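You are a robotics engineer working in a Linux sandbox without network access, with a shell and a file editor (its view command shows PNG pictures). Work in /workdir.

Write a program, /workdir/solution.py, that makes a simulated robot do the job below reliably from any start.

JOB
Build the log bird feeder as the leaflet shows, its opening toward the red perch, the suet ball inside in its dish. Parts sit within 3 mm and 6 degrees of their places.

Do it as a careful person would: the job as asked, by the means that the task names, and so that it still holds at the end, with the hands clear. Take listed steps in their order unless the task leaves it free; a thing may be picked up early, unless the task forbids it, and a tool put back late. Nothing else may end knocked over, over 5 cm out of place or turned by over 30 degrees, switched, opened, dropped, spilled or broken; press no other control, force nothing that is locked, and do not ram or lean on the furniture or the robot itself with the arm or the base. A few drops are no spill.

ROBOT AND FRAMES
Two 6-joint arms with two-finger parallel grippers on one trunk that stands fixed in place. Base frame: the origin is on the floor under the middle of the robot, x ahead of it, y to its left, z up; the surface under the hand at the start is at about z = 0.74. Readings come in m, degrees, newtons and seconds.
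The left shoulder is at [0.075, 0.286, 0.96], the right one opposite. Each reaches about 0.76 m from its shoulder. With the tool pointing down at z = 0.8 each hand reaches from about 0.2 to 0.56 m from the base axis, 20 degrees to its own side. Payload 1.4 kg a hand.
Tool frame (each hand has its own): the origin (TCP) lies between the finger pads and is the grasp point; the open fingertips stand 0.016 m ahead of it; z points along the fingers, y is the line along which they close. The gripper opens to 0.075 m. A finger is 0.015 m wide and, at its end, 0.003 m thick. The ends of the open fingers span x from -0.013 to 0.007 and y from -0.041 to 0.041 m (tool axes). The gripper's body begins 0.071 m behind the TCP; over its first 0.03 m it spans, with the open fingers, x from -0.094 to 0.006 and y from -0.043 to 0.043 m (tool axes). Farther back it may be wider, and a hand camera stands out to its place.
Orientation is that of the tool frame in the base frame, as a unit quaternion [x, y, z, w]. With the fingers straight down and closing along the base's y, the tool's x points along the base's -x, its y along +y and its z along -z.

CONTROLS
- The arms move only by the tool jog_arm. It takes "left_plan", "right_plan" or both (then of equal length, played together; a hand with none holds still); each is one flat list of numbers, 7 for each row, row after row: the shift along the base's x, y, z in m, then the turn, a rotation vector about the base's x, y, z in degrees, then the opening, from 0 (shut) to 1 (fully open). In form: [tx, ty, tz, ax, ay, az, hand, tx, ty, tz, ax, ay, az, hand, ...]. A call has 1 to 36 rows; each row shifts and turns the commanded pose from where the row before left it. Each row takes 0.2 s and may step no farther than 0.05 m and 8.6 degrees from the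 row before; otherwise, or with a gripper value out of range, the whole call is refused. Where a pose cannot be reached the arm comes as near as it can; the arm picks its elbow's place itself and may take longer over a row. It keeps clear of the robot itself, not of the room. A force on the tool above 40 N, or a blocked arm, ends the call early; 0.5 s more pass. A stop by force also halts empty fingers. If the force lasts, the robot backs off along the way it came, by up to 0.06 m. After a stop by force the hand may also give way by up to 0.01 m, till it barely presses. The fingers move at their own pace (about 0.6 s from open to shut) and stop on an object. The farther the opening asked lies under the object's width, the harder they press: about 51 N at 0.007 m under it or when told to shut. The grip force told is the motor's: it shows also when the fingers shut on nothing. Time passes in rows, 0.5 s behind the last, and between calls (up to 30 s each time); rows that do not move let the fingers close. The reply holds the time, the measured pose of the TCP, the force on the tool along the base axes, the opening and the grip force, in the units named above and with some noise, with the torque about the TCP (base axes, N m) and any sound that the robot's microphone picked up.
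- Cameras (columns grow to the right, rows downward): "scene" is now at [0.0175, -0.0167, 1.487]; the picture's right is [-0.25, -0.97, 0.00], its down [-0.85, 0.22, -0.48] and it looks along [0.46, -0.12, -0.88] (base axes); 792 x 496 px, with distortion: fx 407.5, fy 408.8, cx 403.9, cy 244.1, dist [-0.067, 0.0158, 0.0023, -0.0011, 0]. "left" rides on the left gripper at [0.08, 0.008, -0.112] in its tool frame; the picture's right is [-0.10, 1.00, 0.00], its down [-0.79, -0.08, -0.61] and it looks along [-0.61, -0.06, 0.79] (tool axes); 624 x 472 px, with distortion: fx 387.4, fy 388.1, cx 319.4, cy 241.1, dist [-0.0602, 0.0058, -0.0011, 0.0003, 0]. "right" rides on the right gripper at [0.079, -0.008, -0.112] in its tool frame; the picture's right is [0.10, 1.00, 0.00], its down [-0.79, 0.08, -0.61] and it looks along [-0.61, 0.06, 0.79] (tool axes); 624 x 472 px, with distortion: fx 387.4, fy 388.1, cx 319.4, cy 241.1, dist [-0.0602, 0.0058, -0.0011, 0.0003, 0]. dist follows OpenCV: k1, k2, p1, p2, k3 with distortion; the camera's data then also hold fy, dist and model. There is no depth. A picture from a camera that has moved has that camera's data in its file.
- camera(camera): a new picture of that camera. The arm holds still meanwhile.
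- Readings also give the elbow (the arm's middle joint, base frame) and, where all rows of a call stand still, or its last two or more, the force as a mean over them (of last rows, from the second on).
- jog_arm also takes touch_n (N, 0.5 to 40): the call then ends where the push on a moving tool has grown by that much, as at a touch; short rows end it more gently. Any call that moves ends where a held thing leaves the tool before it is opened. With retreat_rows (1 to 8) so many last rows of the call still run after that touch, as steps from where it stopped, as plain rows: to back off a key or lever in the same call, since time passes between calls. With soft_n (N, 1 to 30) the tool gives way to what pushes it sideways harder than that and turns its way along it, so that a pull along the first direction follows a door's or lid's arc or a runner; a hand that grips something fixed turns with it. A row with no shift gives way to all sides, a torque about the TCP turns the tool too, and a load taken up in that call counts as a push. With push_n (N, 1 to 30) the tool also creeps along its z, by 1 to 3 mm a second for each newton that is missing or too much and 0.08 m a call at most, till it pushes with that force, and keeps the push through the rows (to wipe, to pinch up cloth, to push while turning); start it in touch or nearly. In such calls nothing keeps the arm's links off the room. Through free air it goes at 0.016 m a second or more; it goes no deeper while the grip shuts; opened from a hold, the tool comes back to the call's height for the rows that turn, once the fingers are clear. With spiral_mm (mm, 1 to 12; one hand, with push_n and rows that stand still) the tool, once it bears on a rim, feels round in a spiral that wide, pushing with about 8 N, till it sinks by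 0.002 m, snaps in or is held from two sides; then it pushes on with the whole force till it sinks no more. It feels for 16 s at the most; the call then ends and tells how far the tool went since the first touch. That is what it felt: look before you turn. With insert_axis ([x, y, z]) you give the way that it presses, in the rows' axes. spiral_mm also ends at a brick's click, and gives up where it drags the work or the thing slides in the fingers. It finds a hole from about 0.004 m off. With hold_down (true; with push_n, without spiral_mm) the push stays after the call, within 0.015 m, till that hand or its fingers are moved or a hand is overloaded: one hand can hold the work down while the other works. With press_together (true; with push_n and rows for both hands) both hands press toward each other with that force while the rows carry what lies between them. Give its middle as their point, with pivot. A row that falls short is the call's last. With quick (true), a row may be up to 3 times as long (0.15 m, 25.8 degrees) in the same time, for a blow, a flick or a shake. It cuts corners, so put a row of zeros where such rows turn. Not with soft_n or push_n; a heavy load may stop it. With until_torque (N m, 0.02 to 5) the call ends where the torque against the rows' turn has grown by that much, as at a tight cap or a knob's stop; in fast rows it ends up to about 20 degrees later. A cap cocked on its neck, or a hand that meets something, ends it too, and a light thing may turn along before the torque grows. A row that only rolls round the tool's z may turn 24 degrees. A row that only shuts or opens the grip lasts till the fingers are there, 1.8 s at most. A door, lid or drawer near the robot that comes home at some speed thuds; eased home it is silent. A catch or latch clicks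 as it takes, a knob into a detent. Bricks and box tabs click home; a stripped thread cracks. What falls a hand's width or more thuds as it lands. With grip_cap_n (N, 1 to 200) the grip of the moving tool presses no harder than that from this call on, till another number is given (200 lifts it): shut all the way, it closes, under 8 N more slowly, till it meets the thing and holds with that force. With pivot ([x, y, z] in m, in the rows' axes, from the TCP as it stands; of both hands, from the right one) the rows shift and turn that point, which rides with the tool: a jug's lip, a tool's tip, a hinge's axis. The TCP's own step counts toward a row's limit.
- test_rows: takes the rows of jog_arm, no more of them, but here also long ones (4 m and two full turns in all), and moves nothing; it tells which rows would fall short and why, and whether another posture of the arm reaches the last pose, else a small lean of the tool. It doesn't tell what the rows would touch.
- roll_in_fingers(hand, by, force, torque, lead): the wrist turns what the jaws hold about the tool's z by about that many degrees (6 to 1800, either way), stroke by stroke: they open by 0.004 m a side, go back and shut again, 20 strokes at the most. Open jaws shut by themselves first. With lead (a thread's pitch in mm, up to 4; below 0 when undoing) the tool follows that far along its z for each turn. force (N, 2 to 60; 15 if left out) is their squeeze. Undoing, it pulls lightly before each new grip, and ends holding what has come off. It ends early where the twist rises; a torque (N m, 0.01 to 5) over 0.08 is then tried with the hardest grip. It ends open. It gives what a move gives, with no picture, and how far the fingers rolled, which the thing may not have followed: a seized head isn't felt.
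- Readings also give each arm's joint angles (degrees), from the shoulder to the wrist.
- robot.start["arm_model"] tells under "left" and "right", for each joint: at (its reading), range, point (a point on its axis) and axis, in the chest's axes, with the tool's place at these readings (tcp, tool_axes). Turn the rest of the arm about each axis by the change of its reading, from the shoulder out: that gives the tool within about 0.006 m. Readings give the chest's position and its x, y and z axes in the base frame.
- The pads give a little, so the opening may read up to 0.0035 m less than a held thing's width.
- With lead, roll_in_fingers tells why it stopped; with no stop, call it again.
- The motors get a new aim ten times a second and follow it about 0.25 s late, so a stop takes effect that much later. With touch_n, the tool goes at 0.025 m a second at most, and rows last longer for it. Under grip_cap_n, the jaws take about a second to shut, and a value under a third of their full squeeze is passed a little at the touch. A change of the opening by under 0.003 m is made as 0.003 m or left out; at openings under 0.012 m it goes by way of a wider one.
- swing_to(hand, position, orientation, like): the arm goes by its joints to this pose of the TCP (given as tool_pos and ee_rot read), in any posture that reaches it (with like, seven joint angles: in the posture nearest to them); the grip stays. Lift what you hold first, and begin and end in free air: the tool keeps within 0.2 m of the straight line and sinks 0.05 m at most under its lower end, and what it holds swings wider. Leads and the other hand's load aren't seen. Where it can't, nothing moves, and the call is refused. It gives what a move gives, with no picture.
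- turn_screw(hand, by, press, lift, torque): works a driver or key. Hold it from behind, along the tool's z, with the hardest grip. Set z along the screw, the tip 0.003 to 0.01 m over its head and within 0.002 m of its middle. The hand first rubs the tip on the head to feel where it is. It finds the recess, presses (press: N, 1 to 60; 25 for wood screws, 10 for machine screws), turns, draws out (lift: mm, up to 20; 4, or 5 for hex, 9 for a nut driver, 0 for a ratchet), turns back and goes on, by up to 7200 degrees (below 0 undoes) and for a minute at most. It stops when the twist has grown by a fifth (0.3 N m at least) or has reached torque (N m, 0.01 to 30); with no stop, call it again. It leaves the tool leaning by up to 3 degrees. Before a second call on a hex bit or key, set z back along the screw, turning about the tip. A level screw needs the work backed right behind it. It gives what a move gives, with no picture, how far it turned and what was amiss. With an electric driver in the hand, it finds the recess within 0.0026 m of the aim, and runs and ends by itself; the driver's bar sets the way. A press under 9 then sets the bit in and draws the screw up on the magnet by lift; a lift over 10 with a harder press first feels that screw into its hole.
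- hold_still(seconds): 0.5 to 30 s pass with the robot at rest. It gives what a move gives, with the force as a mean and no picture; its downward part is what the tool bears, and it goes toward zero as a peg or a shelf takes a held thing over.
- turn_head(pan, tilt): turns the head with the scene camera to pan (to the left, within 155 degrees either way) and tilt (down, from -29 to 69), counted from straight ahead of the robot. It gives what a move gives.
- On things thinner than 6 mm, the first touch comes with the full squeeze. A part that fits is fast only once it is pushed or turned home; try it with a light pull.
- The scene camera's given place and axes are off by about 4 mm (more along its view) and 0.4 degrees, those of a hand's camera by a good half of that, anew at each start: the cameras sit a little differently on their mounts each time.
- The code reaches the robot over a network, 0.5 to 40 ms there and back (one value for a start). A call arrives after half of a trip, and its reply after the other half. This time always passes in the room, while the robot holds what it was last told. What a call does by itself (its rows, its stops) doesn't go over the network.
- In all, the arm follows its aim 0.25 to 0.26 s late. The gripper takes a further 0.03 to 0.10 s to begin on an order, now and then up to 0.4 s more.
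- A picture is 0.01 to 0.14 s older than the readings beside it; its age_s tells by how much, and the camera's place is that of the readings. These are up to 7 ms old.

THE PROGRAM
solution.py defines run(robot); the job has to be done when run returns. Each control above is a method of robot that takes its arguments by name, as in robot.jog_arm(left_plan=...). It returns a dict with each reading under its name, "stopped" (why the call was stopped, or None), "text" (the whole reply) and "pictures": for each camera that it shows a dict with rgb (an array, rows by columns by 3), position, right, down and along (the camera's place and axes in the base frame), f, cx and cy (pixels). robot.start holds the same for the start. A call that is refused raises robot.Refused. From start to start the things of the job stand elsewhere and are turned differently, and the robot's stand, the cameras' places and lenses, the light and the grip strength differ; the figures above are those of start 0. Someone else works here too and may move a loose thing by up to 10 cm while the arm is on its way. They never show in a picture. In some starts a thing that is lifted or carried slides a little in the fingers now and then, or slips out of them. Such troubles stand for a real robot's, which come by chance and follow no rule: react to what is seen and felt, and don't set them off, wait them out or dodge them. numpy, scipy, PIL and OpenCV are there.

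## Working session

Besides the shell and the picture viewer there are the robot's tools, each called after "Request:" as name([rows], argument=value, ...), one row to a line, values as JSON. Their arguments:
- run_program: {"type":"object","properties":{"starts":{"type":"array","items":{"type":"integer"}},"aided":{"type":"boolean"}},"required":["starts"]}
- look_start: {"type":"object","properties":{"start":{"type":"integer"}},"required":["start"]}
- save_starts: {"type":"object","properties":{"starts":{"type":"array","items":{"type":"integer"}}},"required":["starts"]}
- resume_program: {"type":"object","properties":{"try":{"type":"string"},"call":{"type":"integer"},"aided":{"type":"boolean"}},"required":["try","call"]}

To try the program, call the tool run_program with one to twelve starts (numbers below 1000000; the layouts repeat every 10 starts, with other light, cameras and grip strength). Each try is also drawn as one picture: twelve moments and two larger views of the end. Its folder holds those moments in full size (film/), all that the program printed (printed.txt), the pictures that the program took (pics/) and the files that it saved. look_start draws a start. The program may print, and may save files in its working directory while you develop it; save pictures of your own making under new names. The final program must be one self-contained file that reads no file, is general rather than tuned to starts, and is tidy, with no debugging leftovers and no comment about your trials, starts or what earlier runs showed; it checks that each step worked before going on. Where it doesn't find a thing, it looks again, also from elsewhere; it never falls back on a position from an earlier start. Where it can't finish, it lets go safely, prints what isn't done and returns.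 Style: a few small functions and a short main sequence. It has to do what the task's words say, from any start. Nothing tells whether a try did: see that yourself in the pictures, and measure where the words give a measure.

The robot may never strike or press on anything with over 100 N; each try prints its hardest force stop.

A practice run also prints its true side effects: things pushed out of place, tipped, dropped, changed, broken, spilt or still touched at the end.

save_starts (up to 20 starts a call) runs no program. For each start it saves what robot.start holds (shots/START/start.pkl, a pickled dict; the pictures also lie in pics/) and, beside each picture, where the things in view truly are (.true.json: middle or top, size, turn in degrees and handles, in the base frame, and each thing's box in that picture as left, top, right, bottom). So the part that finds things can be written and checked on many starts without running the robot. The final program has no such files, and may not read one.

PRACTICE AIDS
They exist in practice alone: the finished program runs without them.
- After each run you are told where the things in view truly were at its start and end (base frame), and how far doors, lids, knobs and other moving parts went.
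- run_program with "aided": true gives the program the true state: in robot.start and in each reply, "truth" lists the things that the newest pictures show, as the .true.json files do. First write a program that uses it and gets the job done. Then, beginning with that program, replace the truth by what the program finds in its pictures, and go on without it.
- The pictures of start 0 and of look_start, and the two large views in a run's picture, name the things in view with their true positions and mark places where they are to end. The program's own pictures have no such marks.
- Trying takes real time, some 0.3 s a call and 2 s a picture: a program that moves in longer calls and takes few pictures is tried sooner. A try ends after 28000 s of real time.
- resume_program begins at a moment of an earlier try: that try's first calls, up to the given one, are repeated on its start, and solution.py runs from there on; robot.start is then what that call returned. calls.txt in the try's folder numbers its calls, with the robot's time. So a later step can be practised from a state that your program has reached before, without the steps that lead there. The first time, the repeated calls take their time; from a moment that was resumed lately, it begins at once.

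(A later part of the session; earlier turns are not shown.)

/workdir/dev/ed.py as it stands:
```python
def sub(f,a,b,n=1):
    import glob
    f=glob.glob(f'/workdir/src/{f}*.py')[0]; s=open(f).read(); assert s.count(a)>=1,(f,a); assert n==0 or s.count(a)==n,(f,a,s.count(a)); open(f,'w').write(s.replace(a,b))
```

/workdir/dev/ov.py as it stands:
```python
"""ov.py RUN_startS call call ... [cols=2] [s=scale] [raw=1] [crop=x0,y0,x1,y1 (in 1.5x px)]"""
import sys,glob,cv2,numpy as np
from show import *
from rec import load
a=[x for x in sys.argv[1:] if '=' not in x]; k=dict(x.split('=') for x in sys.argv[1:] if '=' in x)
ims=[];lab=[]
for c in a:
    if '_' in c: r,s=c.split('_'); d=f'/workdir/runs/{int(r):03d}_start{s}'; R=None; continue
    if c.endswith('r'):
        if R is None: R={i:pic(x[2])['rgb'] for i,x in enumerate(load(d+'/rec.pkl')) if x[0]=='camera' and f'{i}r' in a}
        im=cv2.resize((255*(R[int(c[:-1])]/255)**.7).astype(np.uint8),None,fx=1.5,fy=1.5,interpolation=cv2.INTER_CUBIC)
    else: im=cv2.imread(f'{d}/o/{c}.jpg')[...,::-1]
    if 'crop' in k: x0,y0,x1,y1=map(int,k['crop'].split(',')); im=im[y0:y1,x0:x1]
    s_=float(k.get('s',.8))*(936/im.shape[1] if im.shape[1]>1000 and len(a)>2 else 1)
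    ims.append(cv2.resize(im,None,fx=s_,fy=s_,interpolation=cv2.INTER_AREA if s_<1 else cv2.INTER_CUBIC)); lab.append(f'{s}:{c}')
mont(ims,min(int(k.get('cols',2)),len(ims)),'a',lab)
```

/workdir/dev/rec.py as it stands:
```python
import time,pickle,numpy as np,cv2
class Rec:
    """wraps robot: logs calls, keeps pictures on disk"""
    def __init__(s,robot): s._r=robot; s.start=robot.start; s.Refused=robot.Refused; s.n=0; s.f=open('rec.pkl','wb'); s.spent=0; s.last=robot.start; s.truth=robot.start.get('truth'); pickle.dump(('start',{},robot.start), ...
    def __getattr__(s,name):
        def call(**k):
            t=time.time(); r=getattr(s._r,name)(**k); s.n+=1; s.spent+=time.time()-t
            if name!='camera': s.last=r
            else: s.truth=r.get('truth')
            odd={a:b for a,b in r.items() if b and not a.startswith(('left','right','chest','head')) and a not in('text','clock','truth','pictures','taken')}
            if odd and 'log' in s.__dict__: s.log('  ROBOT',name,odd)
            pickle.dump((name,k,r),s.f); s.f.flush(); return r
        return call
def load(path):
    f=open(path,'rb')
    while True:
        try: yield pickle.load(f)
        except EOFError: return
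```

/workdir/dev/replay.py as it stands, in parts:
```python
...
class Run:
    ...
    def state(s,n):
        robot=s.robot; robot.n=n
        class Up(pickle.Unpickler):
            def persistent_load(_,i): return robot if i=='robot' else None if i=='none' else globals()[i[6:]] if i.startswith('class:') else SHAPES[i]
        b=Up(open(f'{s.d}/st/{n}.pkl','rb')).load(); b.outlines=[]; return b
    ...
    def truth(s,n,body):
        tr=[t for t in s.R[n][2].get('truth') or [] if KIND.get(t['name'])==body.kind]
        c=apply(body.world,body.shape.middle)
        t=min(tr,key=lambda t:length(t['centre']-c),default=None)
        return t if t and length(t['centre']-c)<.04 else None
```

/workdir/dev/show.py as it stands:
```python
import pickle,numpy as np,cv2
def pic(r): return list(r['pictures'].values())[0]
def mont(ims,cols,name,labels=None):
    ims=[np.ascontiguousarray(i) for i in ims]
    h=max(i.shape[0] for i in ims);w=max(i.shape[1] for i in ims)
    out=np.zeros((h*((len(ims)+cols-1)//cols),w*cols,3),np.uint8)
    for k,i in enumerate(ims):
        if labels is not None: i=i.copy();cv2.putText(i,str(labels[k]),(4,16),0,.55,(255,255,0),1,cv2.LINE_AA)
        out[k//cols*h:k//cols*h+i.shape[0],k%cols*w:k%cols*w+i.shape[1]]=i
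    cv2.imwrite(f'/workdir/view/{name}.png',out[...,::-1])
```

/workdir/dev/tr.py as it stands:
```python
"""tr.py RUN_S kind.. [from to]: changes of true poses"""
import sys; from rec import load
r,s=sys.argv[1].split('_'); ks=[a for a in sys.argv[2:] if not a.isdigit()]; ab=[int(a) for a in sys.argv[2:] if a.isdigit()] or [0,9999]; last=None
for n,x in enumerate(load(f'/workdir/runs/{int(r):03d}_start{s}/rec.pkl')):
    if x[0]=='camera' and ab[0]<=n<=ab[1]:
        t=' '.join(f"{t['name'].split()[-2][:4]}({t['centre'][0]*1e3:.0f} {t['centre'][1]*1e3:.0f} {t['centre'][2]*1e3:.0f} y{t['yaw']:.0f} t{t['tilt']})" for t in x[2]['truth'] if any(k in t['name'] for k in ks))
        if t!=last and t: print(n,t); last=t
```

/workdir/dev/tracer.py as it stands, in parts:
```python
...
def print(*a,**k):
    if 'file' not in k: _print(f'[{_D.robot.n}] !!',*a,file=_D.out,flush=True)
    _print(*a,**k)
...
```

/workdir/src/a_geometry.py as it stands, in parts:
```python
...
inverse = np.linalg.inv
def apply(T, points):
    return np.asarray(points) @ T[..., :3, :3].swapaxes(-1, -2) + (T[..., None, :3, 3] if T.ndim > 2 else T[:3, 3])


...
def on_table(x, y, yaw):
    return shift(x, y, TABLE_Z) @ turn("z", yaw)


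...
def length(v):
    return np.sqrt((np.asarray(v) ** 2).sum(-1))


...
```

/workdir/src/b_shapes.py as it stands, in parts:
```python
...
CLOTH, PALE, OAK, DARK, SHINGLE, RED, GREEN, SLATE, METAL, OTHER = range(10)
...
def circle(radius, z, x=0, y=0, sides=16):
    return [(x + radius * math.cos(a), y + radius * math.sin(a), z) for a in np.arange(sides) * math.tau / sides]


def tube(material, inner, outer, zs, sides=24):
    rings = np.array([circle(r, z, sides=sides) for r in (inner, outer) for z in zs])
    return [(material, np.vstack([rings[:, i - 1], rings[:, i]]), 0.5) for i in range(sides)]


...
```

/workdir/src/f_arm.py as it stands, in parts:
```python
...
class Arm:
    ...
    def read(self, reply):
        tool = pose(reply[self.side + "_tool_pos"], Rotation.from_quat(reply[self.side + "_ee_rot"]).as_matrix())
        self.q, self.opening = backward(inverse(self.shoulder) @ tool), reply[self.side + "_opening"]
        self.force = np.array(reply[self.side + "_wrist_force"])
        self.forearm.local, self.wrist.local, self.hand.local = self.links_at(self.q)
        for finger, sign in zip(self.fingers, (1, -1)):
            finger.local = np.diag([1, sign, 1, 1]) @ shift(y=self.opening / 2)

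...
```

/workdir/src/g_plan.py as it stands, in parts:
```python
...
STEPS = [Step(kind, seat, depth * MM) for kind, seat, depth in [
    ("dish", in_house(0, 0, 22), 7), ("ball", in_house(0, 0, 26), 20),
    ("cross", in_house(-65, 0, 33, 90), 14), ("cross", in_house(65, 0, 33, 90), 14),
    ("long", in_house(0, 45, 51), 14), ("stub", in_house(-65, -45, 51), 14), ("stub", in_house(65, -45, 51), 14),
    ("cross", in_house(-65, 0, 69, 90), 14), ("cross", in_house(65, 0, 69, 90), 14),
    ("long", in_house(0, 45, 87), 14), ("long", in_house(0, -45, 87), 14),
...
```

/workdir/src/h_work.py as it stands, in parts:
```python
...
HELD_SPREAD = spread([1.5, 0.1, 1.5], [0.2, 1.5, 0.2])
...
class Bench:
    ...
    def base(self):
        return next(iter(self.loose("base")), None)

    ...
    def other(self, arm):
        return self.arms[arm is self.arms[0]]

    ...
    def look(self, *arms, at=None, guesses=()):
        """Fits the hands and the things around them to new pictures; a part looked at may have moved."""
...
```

View /workdir/view/a.png

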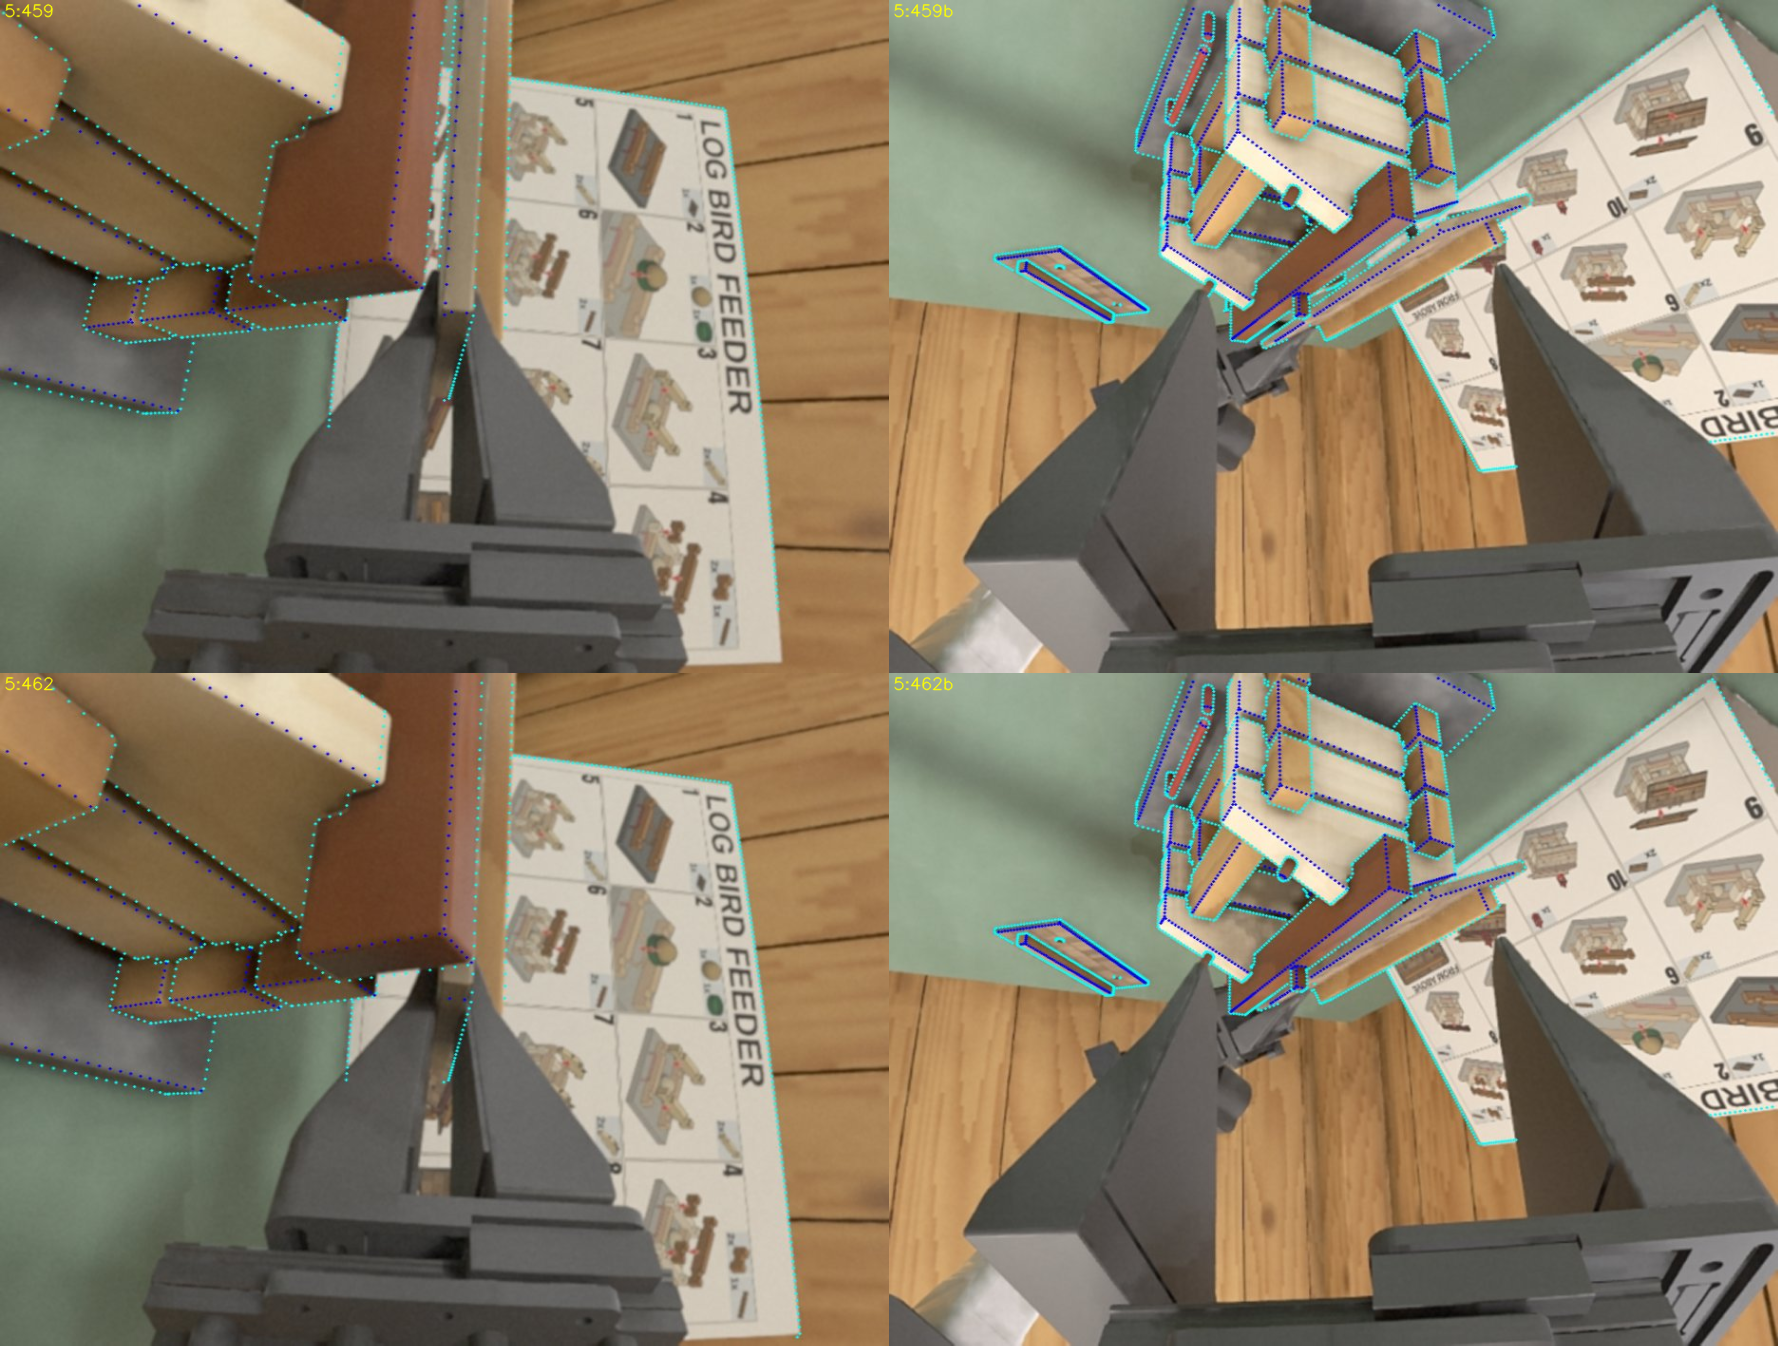

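```bash
cd /workdir/dev; python tr.py 16_5 roof 447 530 | sed 's/roof(421[^)]*)//' | tr '\n' ' '; python tr.py 16_5 roof 845 860 | sed 's/roof(421[^)]*)//'| tr '\n' ' '; echo; for s in 1 4 7; do echo "# $s"; awk '/SEAT roof/{p=1} /STEP 16/{p=0} /survey/{p=0} p' ../runs/016_start$s/out.txt | sed 's/ d([^)]*)//g; s/look rl//; s/ [0-9]*s\]/]/' | cut -c1-150; done
```

```text
447 roof(583 -250 921 y88 t28)  449 roof(565 -247 898 y88 t27)  450 roof(565 -248 898 y88 t27)  452 roof(562 -247 897 y91 t26)  455 roof(563 -250 897 y90 t26)  458 roof(564 -249 896 y90 t26)  461 roof(560 -249 891 y90 t27)  465 roof(561 -246 897 y91 t27)  468 roof(563 -249 897 y91 t27)  471 roof(558 -249 891 y90 t27)  472 roof(558 -249 890 y90 t27)  475 roof(561 -248 897 y91 t26)  478 roof(563 -252 897 y90 t26)  481 roof(557 -251 895 y91 t25)  485 roof(563 -246 897 y90 t26)  486 roof(563 -246 896 y90 t26)  488 roof(556 -246 898 y91 t25)  492 roof(559 -249 899 y91 t26)  495 roof(561 -250 897 y90 t26)  498 roof(561 -250 898 y91 t26)  501 roof(559 -247 898 y91 t26)  504 roof(562 -250 899 y90 t27)  507 roof(557 -251 891 y90 t26)  511 roof(560 -246 894 y92 t27)  514 roof(565 -247 898 y91 t26)  517 roof(562 -250 896 y91 t26)  520 roof(563 -247 898 y91 t27)  523 roof(564 -249 896 y90 t26)  526 roof(557 -250 893 y91 t26)  845 roof(564 -249 896 y90 t26)  846 roof(564 -249 896 y91 t26)  848 roof(564 -251 896 y90 t26)  851 roof(558 -250 887 y90 t26)  855 roof(557 -250 882 y91 t27)  
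# 1
[480] SEAT roof right (547 -293 883) tilt70 lean64 q(-19 42 109 -21 58 -74)
[484]    sup.46/.57 part.30/77,.58/89 pinch(0.5 0.2 -2.3 0.3 0.4 -0.0) err(0.3 -7.3 44.8 0.5 0.4 -1.3) T(2 6 -1) F(-0 -0 2) 1.1
[487]    sup.33/.59 part.29/77,.58/111 pinch(1.1 0.1 -2.4 0.3 -0.2 -0.1) err(3.5 0.5 14.4 0.1 -0.1 -1.0) T(1 5 0) F(0 1 2) 1.9
[490]    sup.36/.58 part.29/77,.56/106 pinch(1.7 0.1 -3.4 0.3 -0.1 -0.3) err(-0.5 -1.7 13.7 0.5 -0.2 -0.1) T(1 5 -0) F(-0 -2 1) 1.9
[493]    sup.36/.57 part.28/77,.56/111 pinch(1.7 0.1 -3.3 0.3 -0.0 -0.3) err(0.9 -0.1 14.1 -0.2 -0.0 0.3) T(2 6 -0) F(-0 -0 2) 2.0
[496]    sup.37/.59 part.30/6,.58/85 pinch(2.2 0.2 -3.9 0.3 -0.1 -0.1) err(-1.5 0.3 -0.8 -0.0 0.0 -0.4) T(1 6 1) F(1 0 3) 1.9
[498]   CHECK
[500]    sup.39/.59 part.33/23,.56/88 err(-1.1 -0.3 0.2 -0.0 -0.2 -0.3) T(0 7 0) F(4 -2 -3) 2.0
[500] === STEP 15 roof
[514] SEAT roof right (432 -226 892) tilt54 lean-27 q(-6 11 124 25 52 98)
[518]    sup.32/.60 part.33/139,.56/153 pinch(0.3 -0.2 0.1 -0.4 -0.0 0.5) err(5.1 -0.7 41.4 -1.2 -1.1 -0.4) T(2 6 -0) F(-1 0 -0) 2.2
[521]    sup.36/.58 part.40/139,.49/153 pinch(0.2 -0.2 -0.6 -0.0 0.1 0.0) err(1.6 -1.0 12.1 -0.0 -0.1 0.1) T(2 6 0) F(0 -1 2) 2.2
[524]    sup.37/.60 part.33/139,.49/153 pinch(0.4 -0.1 -0.1 -0.4 0.2 0.3) err(-0.8 -0.5 13.8 -0.6 0.2 -0.2) T(2 7 0) F(-1 -2 1) 1.4
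[527]    sup.37/.58 part.39/133,.48/148 pinch(0.3 -0.1 0.1 -0.5 0.0 0.5) err(-1.6 0.9 1.5 -0.1 0.7 -0.1) T(2 6 1) F(-0 0 2) 2.1
[529]   CHECK
[531]    sup.43/.58 part.47/132,.48/162 err(-0.9 0.2 -0.2 -1.0 -0.1 -0.1) T(2 6 0) F(-0 1 -2) 2.1
# 4
[553] SEAT roof right (591 -304 864) tilt76 lean63 q(-18 65 71 8 72 -64)
[557]    sup.41/.60 part.46/91,.54/93 pinch(-0.8 1.1 1.9 -0.6 1.2 0.1) err(0.4 -3.6 45.4 -0.0 -0.6 -0.8) T(10 2 -1) F(-2 1 1) 1.8
[560]    sup.34/.62 part.42/91,.57/112 pinch(-0.3 1.2 0.8 -0.6 0.4 0.0) err(2.5 -2.7 14.8 0.2 -0.4 -1.5) T(9 2 0) F(-1 -0 1) 1.9
[563]    sup.34/.62 part.40/91,.56/118 pinch(-0.3 1.2 0.7 -0.7 0.4 0.1) err(-0.9 0.2 14.7 -0.3 0.4 -0.1) T(10 2 -1) F(-0 0 1) 2.0
[566]    sup.31/.63 part.48/59,.59/89 pinch(-0.2 1.2 0.7 -0.6 0.5 -0.0) err(0.8 0.1 -0.8 0.3 -0.0 0.1) T(10 2 0) F(-0 0 2) 2.1
[568]   CHECK
[570]    sup.32/.62 part.41/61,.57/85 err(-0.6 -0.8 0.5 0.5 -0.1 0.1) T(9 1 0) F(5 -2 -2) 2.0
[570] === STEP 15 roof
[580] SEAT roof right (441 -230 895) tilt55 lean-28 q(-4 15 121 28 52 98)
[584]    sup.43/.61 part.32/140,.55/158 pinch(0.3 0.9 -0.7 -1.4 0.5 0.8) err(1.8 -1.6 41.4 -0.6 -0.1 0.1) T(9 1 0) F(-3 1 -1) 1.5
[587]    sup.46/.62 part.36/137,.59/156 pinch(0.4 0.9 -0.7 -1.4 0.5 0.8) err(2.8 1.0 12.9 0.2 -0.3 0.1) T(9 2 0) F(-1 -1 0) 1.6
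[590]    sup.46/.63 part.35/137,.59/158 pinch(0.4 0.9 -0.7 -1.5 0.5 0.8) err(1.0 0.4 13.7 0.3 -0.0 0.2) T(9 1 0) F(-2 -0 -0) 1.6
[593]    sup.45/.62 part.37/131,.60/149 pinch(0.4 1.0 -0.6 -1.5 0.5 0.8) err(-0.0 1.1 1.8 -0.4 0.1 0.0) T(10 1 0) F(-5 0 -1) 1.6
[595]   CHECK
[597]    sup.48/.62 part.45/121,.54/161 err(-0.2 -0.1 -0.2 -0.6 -0.0 -0.1) T(10 2 0) F(0 1 -2) 1.5
# 7
[528] SEAT roof right (579 -300 865) tilt77 lean64 q(-20 58 81 3 74 -60)
[532]    sup.41/.56 part.42/90,.47/94 pinch(-0.7 0.2 0.8 0.5 0.7 0.0) err(-1.3 -7.6 42.9 -0.3 0.4 -1.1) T(-2 4 -1) F(-5 1 1) 1.8
[535]    sup.34/.57 part.38/90,.59/111 pinch(-0.0 0.2 -0.7 0.5 -0.0 -0.0) err(2.9 -3.0 14.0 0.3 -0.0 -1.9) T(-3 2 0) F(0 1 1) 1.9
[538]    sup.32/.58 part.36/84,.58/110 pinch(0.0 0.2 -0.8 0.4 0.0 -0.0) err(-0.5 -0.3 13.5 -0.3 -0.3 -0.3) T(-3 3 -0) F(-0 0 1) 1.9
[541]    sup.31/.57 part.50/56,.59/85 pinch(0.1 0.2 -0.6 0.4 0.2 0.0) err(0.3 0.6 0.2 0.5 -0.3 0.4) T(-4 3 0) F(-0 1 0) 1.9
[543]   CHECK
[545]    sup.32/.58 part.45/70,.55/82 err(-1.0 -0.6 -0.0 0.9 0.0 0.2) T(-3 3 -0) F(3 -3 -2) 1.9
[545] === STEP 15 roof
[557] SEAT roof right (428 -254 892) tilt38 lean-28 q(1 2 128 20 26 87)
[561]    sup.50/.59 part.38/159,.54/159 pinch(-0.8 -0.3 -2.3 -0.9 0.3 0.8) err(2.1 -4.3 37.4 -2.6 -1.0 -0.9) T(-3 1 1) F(3 -0 0) 1.6
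[564]    sup.45/.57 part.39/159,.50/157 pinch(-2.2 -0.2 -1.5 -1.0 0.3 0.8) err(-0.9 -3.4 12.9 -0.7 0.2 0.2) T(-3 2 1) F(-1 0 1) 1.8
[567]    sup.47/.58 part.39/159,.51/156 pinch(-2.5 -0.2 -1.4 -1.0 0.2 0.8) err(0.7 0.9 13.1 0.2 -0.1 -0.2) T(-3 3 1) F(-1 0 1) 1.7
[570]    sup.43/.58 part.39/154,.50/146 pinch(-2.5 -0.2 -1.2 -1.0 0.4 0.8) err(0.7 -0.5 -0.1 0.0 -0.1 -0.1) T(-3 2 1) F(-4 0 2) 2.7
[572]   CHECK
[574]    sup.61/.58 part.62/161,.52/160 err(0.7 0.0 -0.1 -0.2 0.0 0.3) T(-2 2 0) F(-0 -0 -3) 2.0
```

```bash
cd /workdir/dev; cat > bias.py <<'EOF'
"""bias.py RUN_S.. : re-run the first hover looks at each seat; error of the held part (part axes) relative to the true base"""
from replay import *
import re,collections
E=collections.defaultdict(list)
for name in [a for a in sys.argv[1:] if '_' in a]:
    r=Run(name); L=open(r.d+'/out.txt').read().split('\n'); todo=[]; done=set(); step=None
    for i,l in enumerate(L):
        if '=== STEP' in l: step=int(l.split()[4])
        if ' SEAT ' in l and step not in done:
            done.add(step); todo.append((step,[int(x[1:].split()[0])-2 for x in L[i+1:i+5] if ' look ' in x][:2]))
    txt=''
    for step,ns in todo:
        if name=='16_5' and step>14: r.base=np.array([.503,-.25])
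        pin=None
        for n in ns:
            b=r.state(n); a=b.holder; p=a.held
            if pin is not None: a.pinch.local,a.pinch.prior=pin
            b.look(a,b.other(a),at=p); pin=a.pinch.local,a.pinch.prior
            rel=on_table(*r.base,-90)@inverse(b.base.world)@p.world
            t=r.truth(n+1,p) or r.truth(n+2,p)
            if t: e=(apply(rel,p.shape.middle)-t['centre'])@(on_table(0,0,-90)@STEPS[step].seat)[:3,:3]*1e3; E[p.kind+str(step)*(p.kind=='roof')].append(e)
        if t and length(e[:2])>1.5: txt+=f' {p.kind}{step}@{n}{e.round(1)}'
    print(name,txt)
for k,v in E.items(): print(f'{k:8s} n{len(v)} mean',np.mean(v,0),'rms',np.sqrt(np.mean(np.square(v),0)))
EOF
time python bias.py 16_1 16_4 16_5 16_7
```

```text
16_1  dish0@33[ 0.5  4.4 -0.8]
16_4 
16_5  roof14@448[-3.1 -3.3 -0.4] roof15@873[-2.1 -0.   3.4]
16_7  dish0@51[ 0.   4.5 -1.7] cross2@137[-0.5  1.5  1. ] gable11@404[ 1.4  0.9 -0.2] gable12@448[1.6 0.6 0.6] roof15@562[-0.9  1.2  0.7]
dish     n8 mean [-0.16  1.78 -0.41] rms [0.39 2.55 0.84]
cross    n32 mean [0.23 0.06 0.31] rms [0.46 0.44 0.47]
long     n24 mean [-0.26  0.09  0.35] rms [0.54 0.39 0.48]
stub     n16 mean [-0.03  0.33 -0.02] rms [0.42 0.54 0.39]
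gable    n16 mean [0.96 0.19 0.48] rms [1.12 0.5  0.6 ]
ridge    n8 mean [-0.34  0.28  0.31] rms [0.6  0.41 0.39]
roof14   n8 mean [-0.35 -1.32 -0.18] rms [1.34 2.07 0.4 ]
roof15   n8 mean [-0.86  0.73  1.03] rms [1.31 1.02 1.85]
turret   n8 mean [-0.56 -0.17  0.66] rms [0.87 0.46 0.76]
real	3m4.595s
user	5m16.215s
sys	0m1.576s
```

```bash
cd /workdir/dev; export OMP_NUM_THREADS=1 OPENBLAS_NUM_THREADS=1; sed -i 's/b.look(a,b.other(a),at=p)/b.look(a,b.other(a),at=p if "refit" in sys.argv or name=="16_7" and step==2 or name=="16_5" and step in(6,12) else None)/; s/        pin=None$/        pin=None\n        if any(k in sys.argv for k in FACES) and STEPS[step].kind not in sys.argv: continue/' bias.py; time python bias.py 16_1 16_4 16_5 16_7 roof dish; python ov.py 16_1 35 35b 16_7 53 53b cols=2 s=1.1 crop=150,30,800,480
```

```text
16_1  dish0@33[ 0.5  4.4 -0.8]
16_4 
16_5  roof14@448[-3.1 -3.3 -0.4] roof15@873[-2.1 -0.   3.4]
16_7  dish0@51[ 0.   4.5 -1.7] roof15@562[-0.9  1.2  0.7]
dish     n8 mean [-0.16  1.78 -0.41] rms [0.39 2.55 0.84]
roof14   n8 mean [-0.35 -1.32 -0.18] rms [1.34 2.07 0.4 ]
roof15   n8 mean [-0.86  0.73  1.03] rms [1.31 1.02 1.85]
real	0m25.112s
user	0m24.106s
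sys	0m0.943s
```

View /workdir/view/a.png

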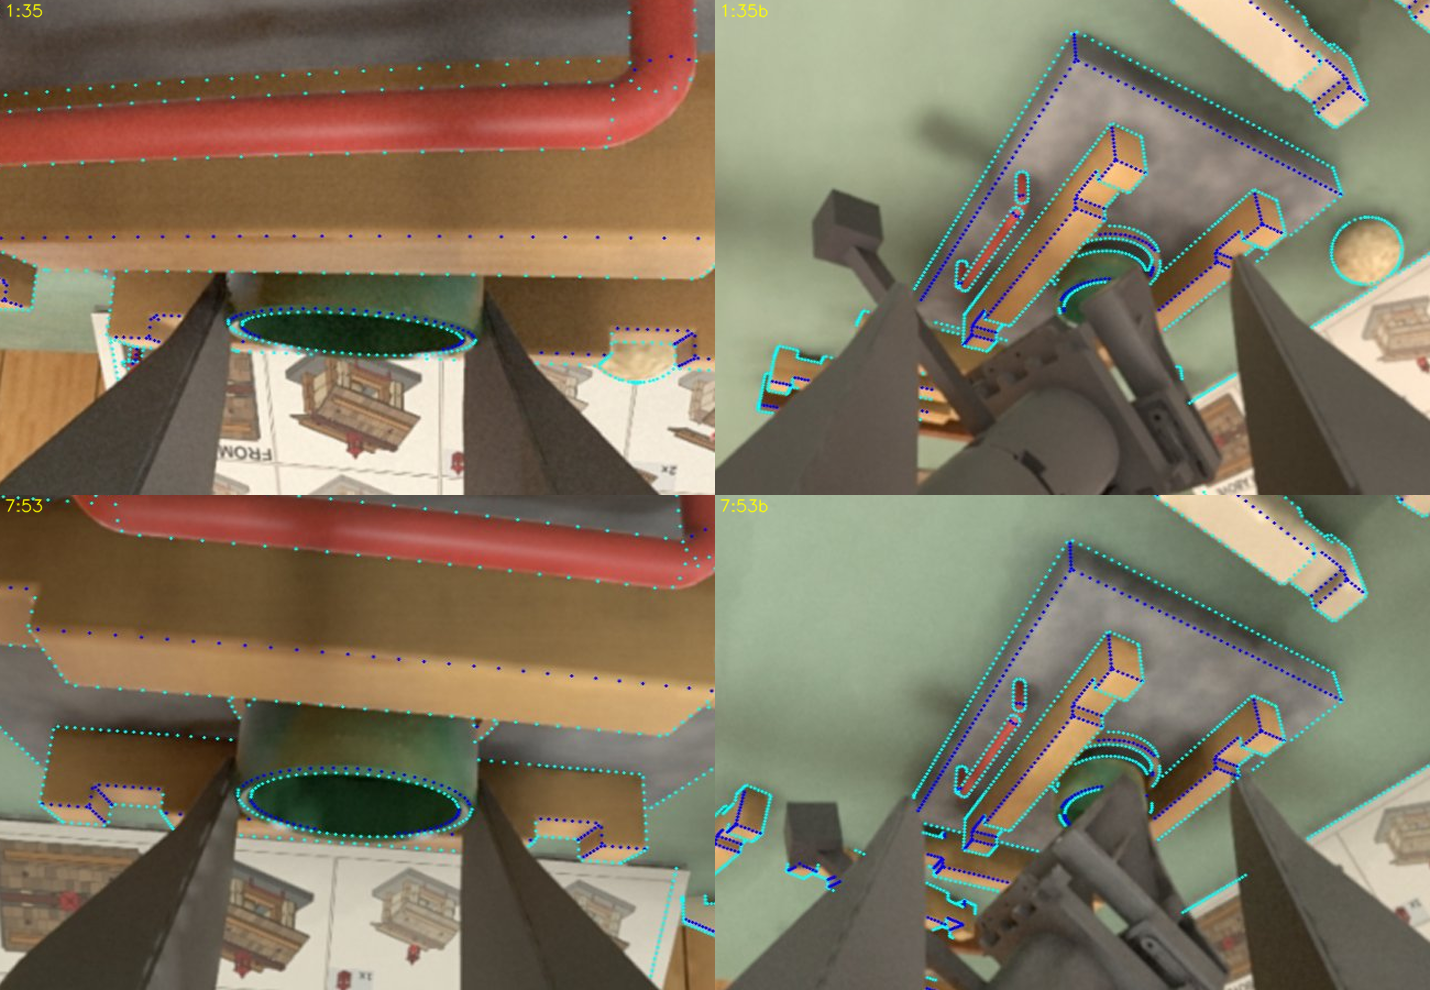

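```bash
cd /workdir/dev; export OMP_NUM_THREADS=1 OPENBLAS_NUM_THREADS=1; python - <<'EOF'
s=open('bias.py').read()
s=s.replace("todo.append((step,[int","todo.append((step,[x for x in L[:i] if ' look ' in x][-1],[int").replace("for step,ns in todo","for step,m,ns in todo")
s=s.replace("        for n in ns:\n","""        who=m.split()[3]; b=r.state(int(m[1:].split()[0])-len(who)); a=b.holder
        b.look(*[a,b.other(a)][:len(who)],at=a.held if 'refit' in sys.argv else None); pin=a.pinch.local,(a.pinch.local,HELD_SPREAD)
        for n in ns:
""")
s=s.replace("E=collections","import os; exec(os.environ.get('X',''))\nE=collections")
open('bias.py','w').write(s)
EOF
R="16_1 16_4 16_5 16_7"; python bias.py $R dish | tail -1
for ri in 23 23.5 24; do X="SHAPES['dish']=Shape([(GREEN,circle(27,0,sides=32)+circle(27,20,sides=32),.5),(GREEN,circle($ri,19,sides=32)+circle($ri,20.3,sides=32),0)])" python bias.py $R dish | tail -1 &
X="SHAPES['dish']=Shape(tube(GREEN, $ri-.5, 27, (0, 20)) + [(GREEN, circle(25, 0) + circle(25, 3), 0)])" python bias.py $R dish | tail -1 | sed 's/^/tube /'; wait; done; grep -h -A4 "PICK dish" ../runs/016_start[147]/out.txt | cut -c1-60 | head -16
```

```text
dish     n8 mean [-0.16  1.78 -0.41] rms [0.39 2.55 0.84]
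dish     n8 mean [-0.09  1.46 -0.09] rms [0.4  2.55 0.64]
tube dish     n8 mean [-0.11  1.95 -0.72] rms [0.39 2.7  1.18]
dish     n8 mean [-0.27  0.95  0.13] rms [0.4  1.62 0.47]
tube dish     n8 mean [-0.12  1.88 -0.61] rms [0.4  2.73 1.13]
tube dish     n8 mean [-0.07  2.21 -0.62] rms [0.47 3.24 1.22]
dish     n8 mean [-0.16  1.24 -0.04] rms [0.38 1.79 0.38]
[20 50s] PICK dish right (655 -27 765) tilt44 lean0 c0.9 at(
[23 58s]   look r sup.52 d(-0.6 -1.9 2.2 0.2 0.4 0.5) part.3
[25 60s]   look r sup.42 d(0.2 -0.6 -1.6 0.4 -0.2 0.0) part.
[26 62s]   shut 52.9 15.2 F(-9 -4 2)
[28 65s]   look r sup.53 d(2.1 1.4 1.7 -0.2 0.2 0.1) part.55
--
[54 122s] PICK dish right (379 -140 768) tilt3 lean0 c0.4 at
[56 128s]   look r sup.55 d(-3.9 1.5 0.9 0.6 0.8 -0.6) part.
[58 131s]   look r sup.46 d(0.1 -1.4 1.5 -0.0 -0.1 -0.0) par
[59 134s]   shut 52.4 15.2 F(-2 -1 1)
[61 138s]   look r sup.52 d(0.3 0.9 -0.7 -0.2 0.1 0.1) part.
--
[36 82s] PICK dish right (645 -28 767) tilt39 lean0 c1.6 at(
[39 89s]   look r sup.56 d(9.5 0.9 -3.6 -0.0 0.5 -0.1) part.
[41 91s]   look r sup.55 d(-2.5 2.0 -2.0 -0.1 -0.2 -0.0) par
[43 94s]   look r sup.45 d(-1.1 -0.9 0.3 -0.3 0.4 0.1) part.
```

```bash
cd /workdir/dev; export OMP_NUM_THREADS=1 OPENBLAS_NUM_THREADS=1; cat > e.py <<'EOF'
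from ed import sub
sub('b_','''tube(GREEN, 24, 27, (0, 20)) + [(GREEN, circle(25, 0) + circle(25, 3), 0)],''','''[(GREEN, circle(radius, 0, sides=32) + circle(radius, top, sides=32), 0) for radius, top in ((26.6, 19.8), (23.5, 20.1))],''')
sub('b_','''self.spacing, self.radius, self.material = rows[:, 12], rows[:, 13], rows[:, 14].astype(int)''','''self.spacing, self.radius, self.material, self.fellows = rows[:, 12], rows[:, 13], rows[:, 14].astype(int), rows[:, 15]''')
sub('b_','size / count, radius, material]','size / count, radius, material, count]')
sub('d_v','np.full(len(rim), index), brighter][use]','np.full(len(rim), index), brighter, s.fellows][use]')
sub('d_v','''        self.points, self.along, self.spacing, self.brighter = rows[:, :3], rows[:, 3:6], rows[:, 6], rows[:, 10]
''','''        self.points, self.along, (self.spacing, self.brighter, self.fellows) = rows[:, :3], rows[:, 3:6], rows[:, [6, 10, 11]].T
''')
sub('d_v','''trust = np.concatenate([o.weight for o in outlines]) / 0.7 ** 2''','''trust = np.concatenate([o.weight / (S0 ** 2 + S1 ** 2 * o.fellows * o.extent) for o in outlines])''')
sub('d_v','class Body:','S0,S1=.5,.2\nclass Body:')
EOF
python e.py; R="16_1 16_4 16_5 16_7"; (X="S0,S1=.7,0" python bias.py $R > /tmp/a; X="S0,S1=.35,.3" python bias.py $R > /tmp/c) & X="S0,S1=.5,.2" python bias.py $R > /tmp/b;  X="S0,S1=.25,.15" python bias.py $R > /tmp/d; wait; paste <(tail -9 /tmp/a) <(tail -9 /tmp/b | sed 's/.*rms//') <(tail -9 /tmp/c| sed 's/.*rms//') <(tail -9 /tmp/d| sed 's/.*rms//'); head -q -n4 /tmp/c
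```

```text
dish     n8 mean [-0.17  1.37  0.32] rms [0.38 2.12 0.81]	 [0.38 2.12 0.81]	 [0.38 2.12 0.81]	 [0.38 2.12 0.81]
cross    n32 mean [ 0.18 -0.02  0.24] rms [0.38 0.24 0.4 ]	 [0.38 0.24 0.4 ]	 [0.38 0.24 0.4 ]	 [0.38 0.24 0.4 ]
long     n24 mean [-0.24  0.11  0.37] rms [0.48 0.38 0.5 ]	 [0.48 0.38 0.5 ]	 [0.48 0.38 0.5 ]	 [0.48 0.38 0.5 ]
stub     n16 mean [-0.04  0.29 -0.07] rms [0.42 0.48 0.42]	 [0.42 0.48 0.42]	 [0.42 0.48 0.42]	 [0.42 0.48 0.42]
gable    n16 mean [0.52 0.28 0.64] rms [0.69 0.5  0.73]	 [0.69 0.5  0.73]	 [0.69 0.5  0.73]	 [0.69 0.5  0.73]
ridge    n8 mean [-0.34  0.28  0.24] rms [0.57 0.45 0.34]	 [0.57 0.45 0.34]	 [0.57 0.45 0.34]	 [0.57 0.45 0.34]
roof14   n8 mean [-0.24 -0.03 -0.06] rms [0.62 0.68 0.31]	 [0.62 0.68 0.31]	 [0.62 0.68 0.31]	 [0.62 0.68 0.31]
roof15   n8 mean [-0.7   0.76  0.49] rms [0.97 1.04 1.37]	 [0.97 1.04 1.37]	 [0.97 1.04 1.37]	 [0.97 1.04 1.37]
turret   n8 mean [-0.64 -0.32  0.73] rms [0.91 0.62 0.83]	 [0.91 0.62 0.83]	 [0.91 0.62 0.83]	 [0.91 0.62 0.83]
16_1  dish0@33[ 0.3  3.1 -0.5]
16_4 
16_5  roof15@873[-1.6  0.2  2.8] turret16@902[-1.3 -0.8  0.5]
16_7  dish0@51[-0.1  4.4 -0.7] gable11@404[ 1.2  0.9 -0.1]
```

```bash
cd /workdir/dev; export OMP_NUM_THREADS=1 OPENBLAS_NUM_THREADS=1; sed -i "s/exec(os.environ.get('X',''))/import lib; exec(os.environ.get('X',''),lib.__dict__)/" bias.py; R="16_1 16_4 16_5 16_7"; X="S0,S1=.35,.3" python bias.py $R > /tmp/c &  X="S0,S1=.25,.15" python bias.py $R > /tmp/d; wait; paste <(tail -9 /tmp/b) <(tail -9 /tmp/c| sed 's/.*rms//') <(tail -9 /tmp/d| sed 's/.*rms//'); python ov.py 16_5 875 875b 16_1 521 521b cols=2 s=0.9
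```

```text
dish     n8 mean [-0.17  1.37  0.32] rms [0.38 2.12 0.81]	 [0.38 2.21 0.82]	 [0.42 5.33 1.66]
cross    n32 mean [ 0.18 -0.02  0.24] rms [0.38 0.24 0.4 ]	 [0.4  0.26 0.38]	 [0.38 0.24 0.39]
long     n24 mean [-0.24  0.11  0.37] rms [0.48 0.38 0.5 ]	 [0.49 0.37 0.51]	 [0.49 0.36 0.51]
stub     n16 mean [-0.04  0.29 -0.07] rms [0.42 0.48 0.42]	 [0.41 0.45 0.42]	 [0.44 0.46 0.43]
gable    n16 mean [0.52 0.28 0.64] rms [0.69 0.5  0.73]	 [0.57 0.52 0.76]	 [0.61 0.45 0.75]
ridge    n8 mean [-0.34  0.28  0.24] rms [0.57 0.45 0.34]	 [0.56 0.45 0.33]	 [0.5  0.4  0.38]
roof14   n8 mean [-0.24 -0.03 -0.06] rms [0.62 0.68 0.31]	 [0.58 0.66 0.3 ]	 [0.59 0.6  0.29]
roof15   n8 mean [-0.7   0.76  0.49] rms [0.97 1.04 1.37]	 [0.66 1.07 0.87]	 [0.68 0.94 1.2 ]
turret   n8 mean [-0.64 -0.32  0.73] rms [0.91 0.62 0.83]	 [0.9  0.64 0.84]	 [0.88 0.62 0.8 ]
```

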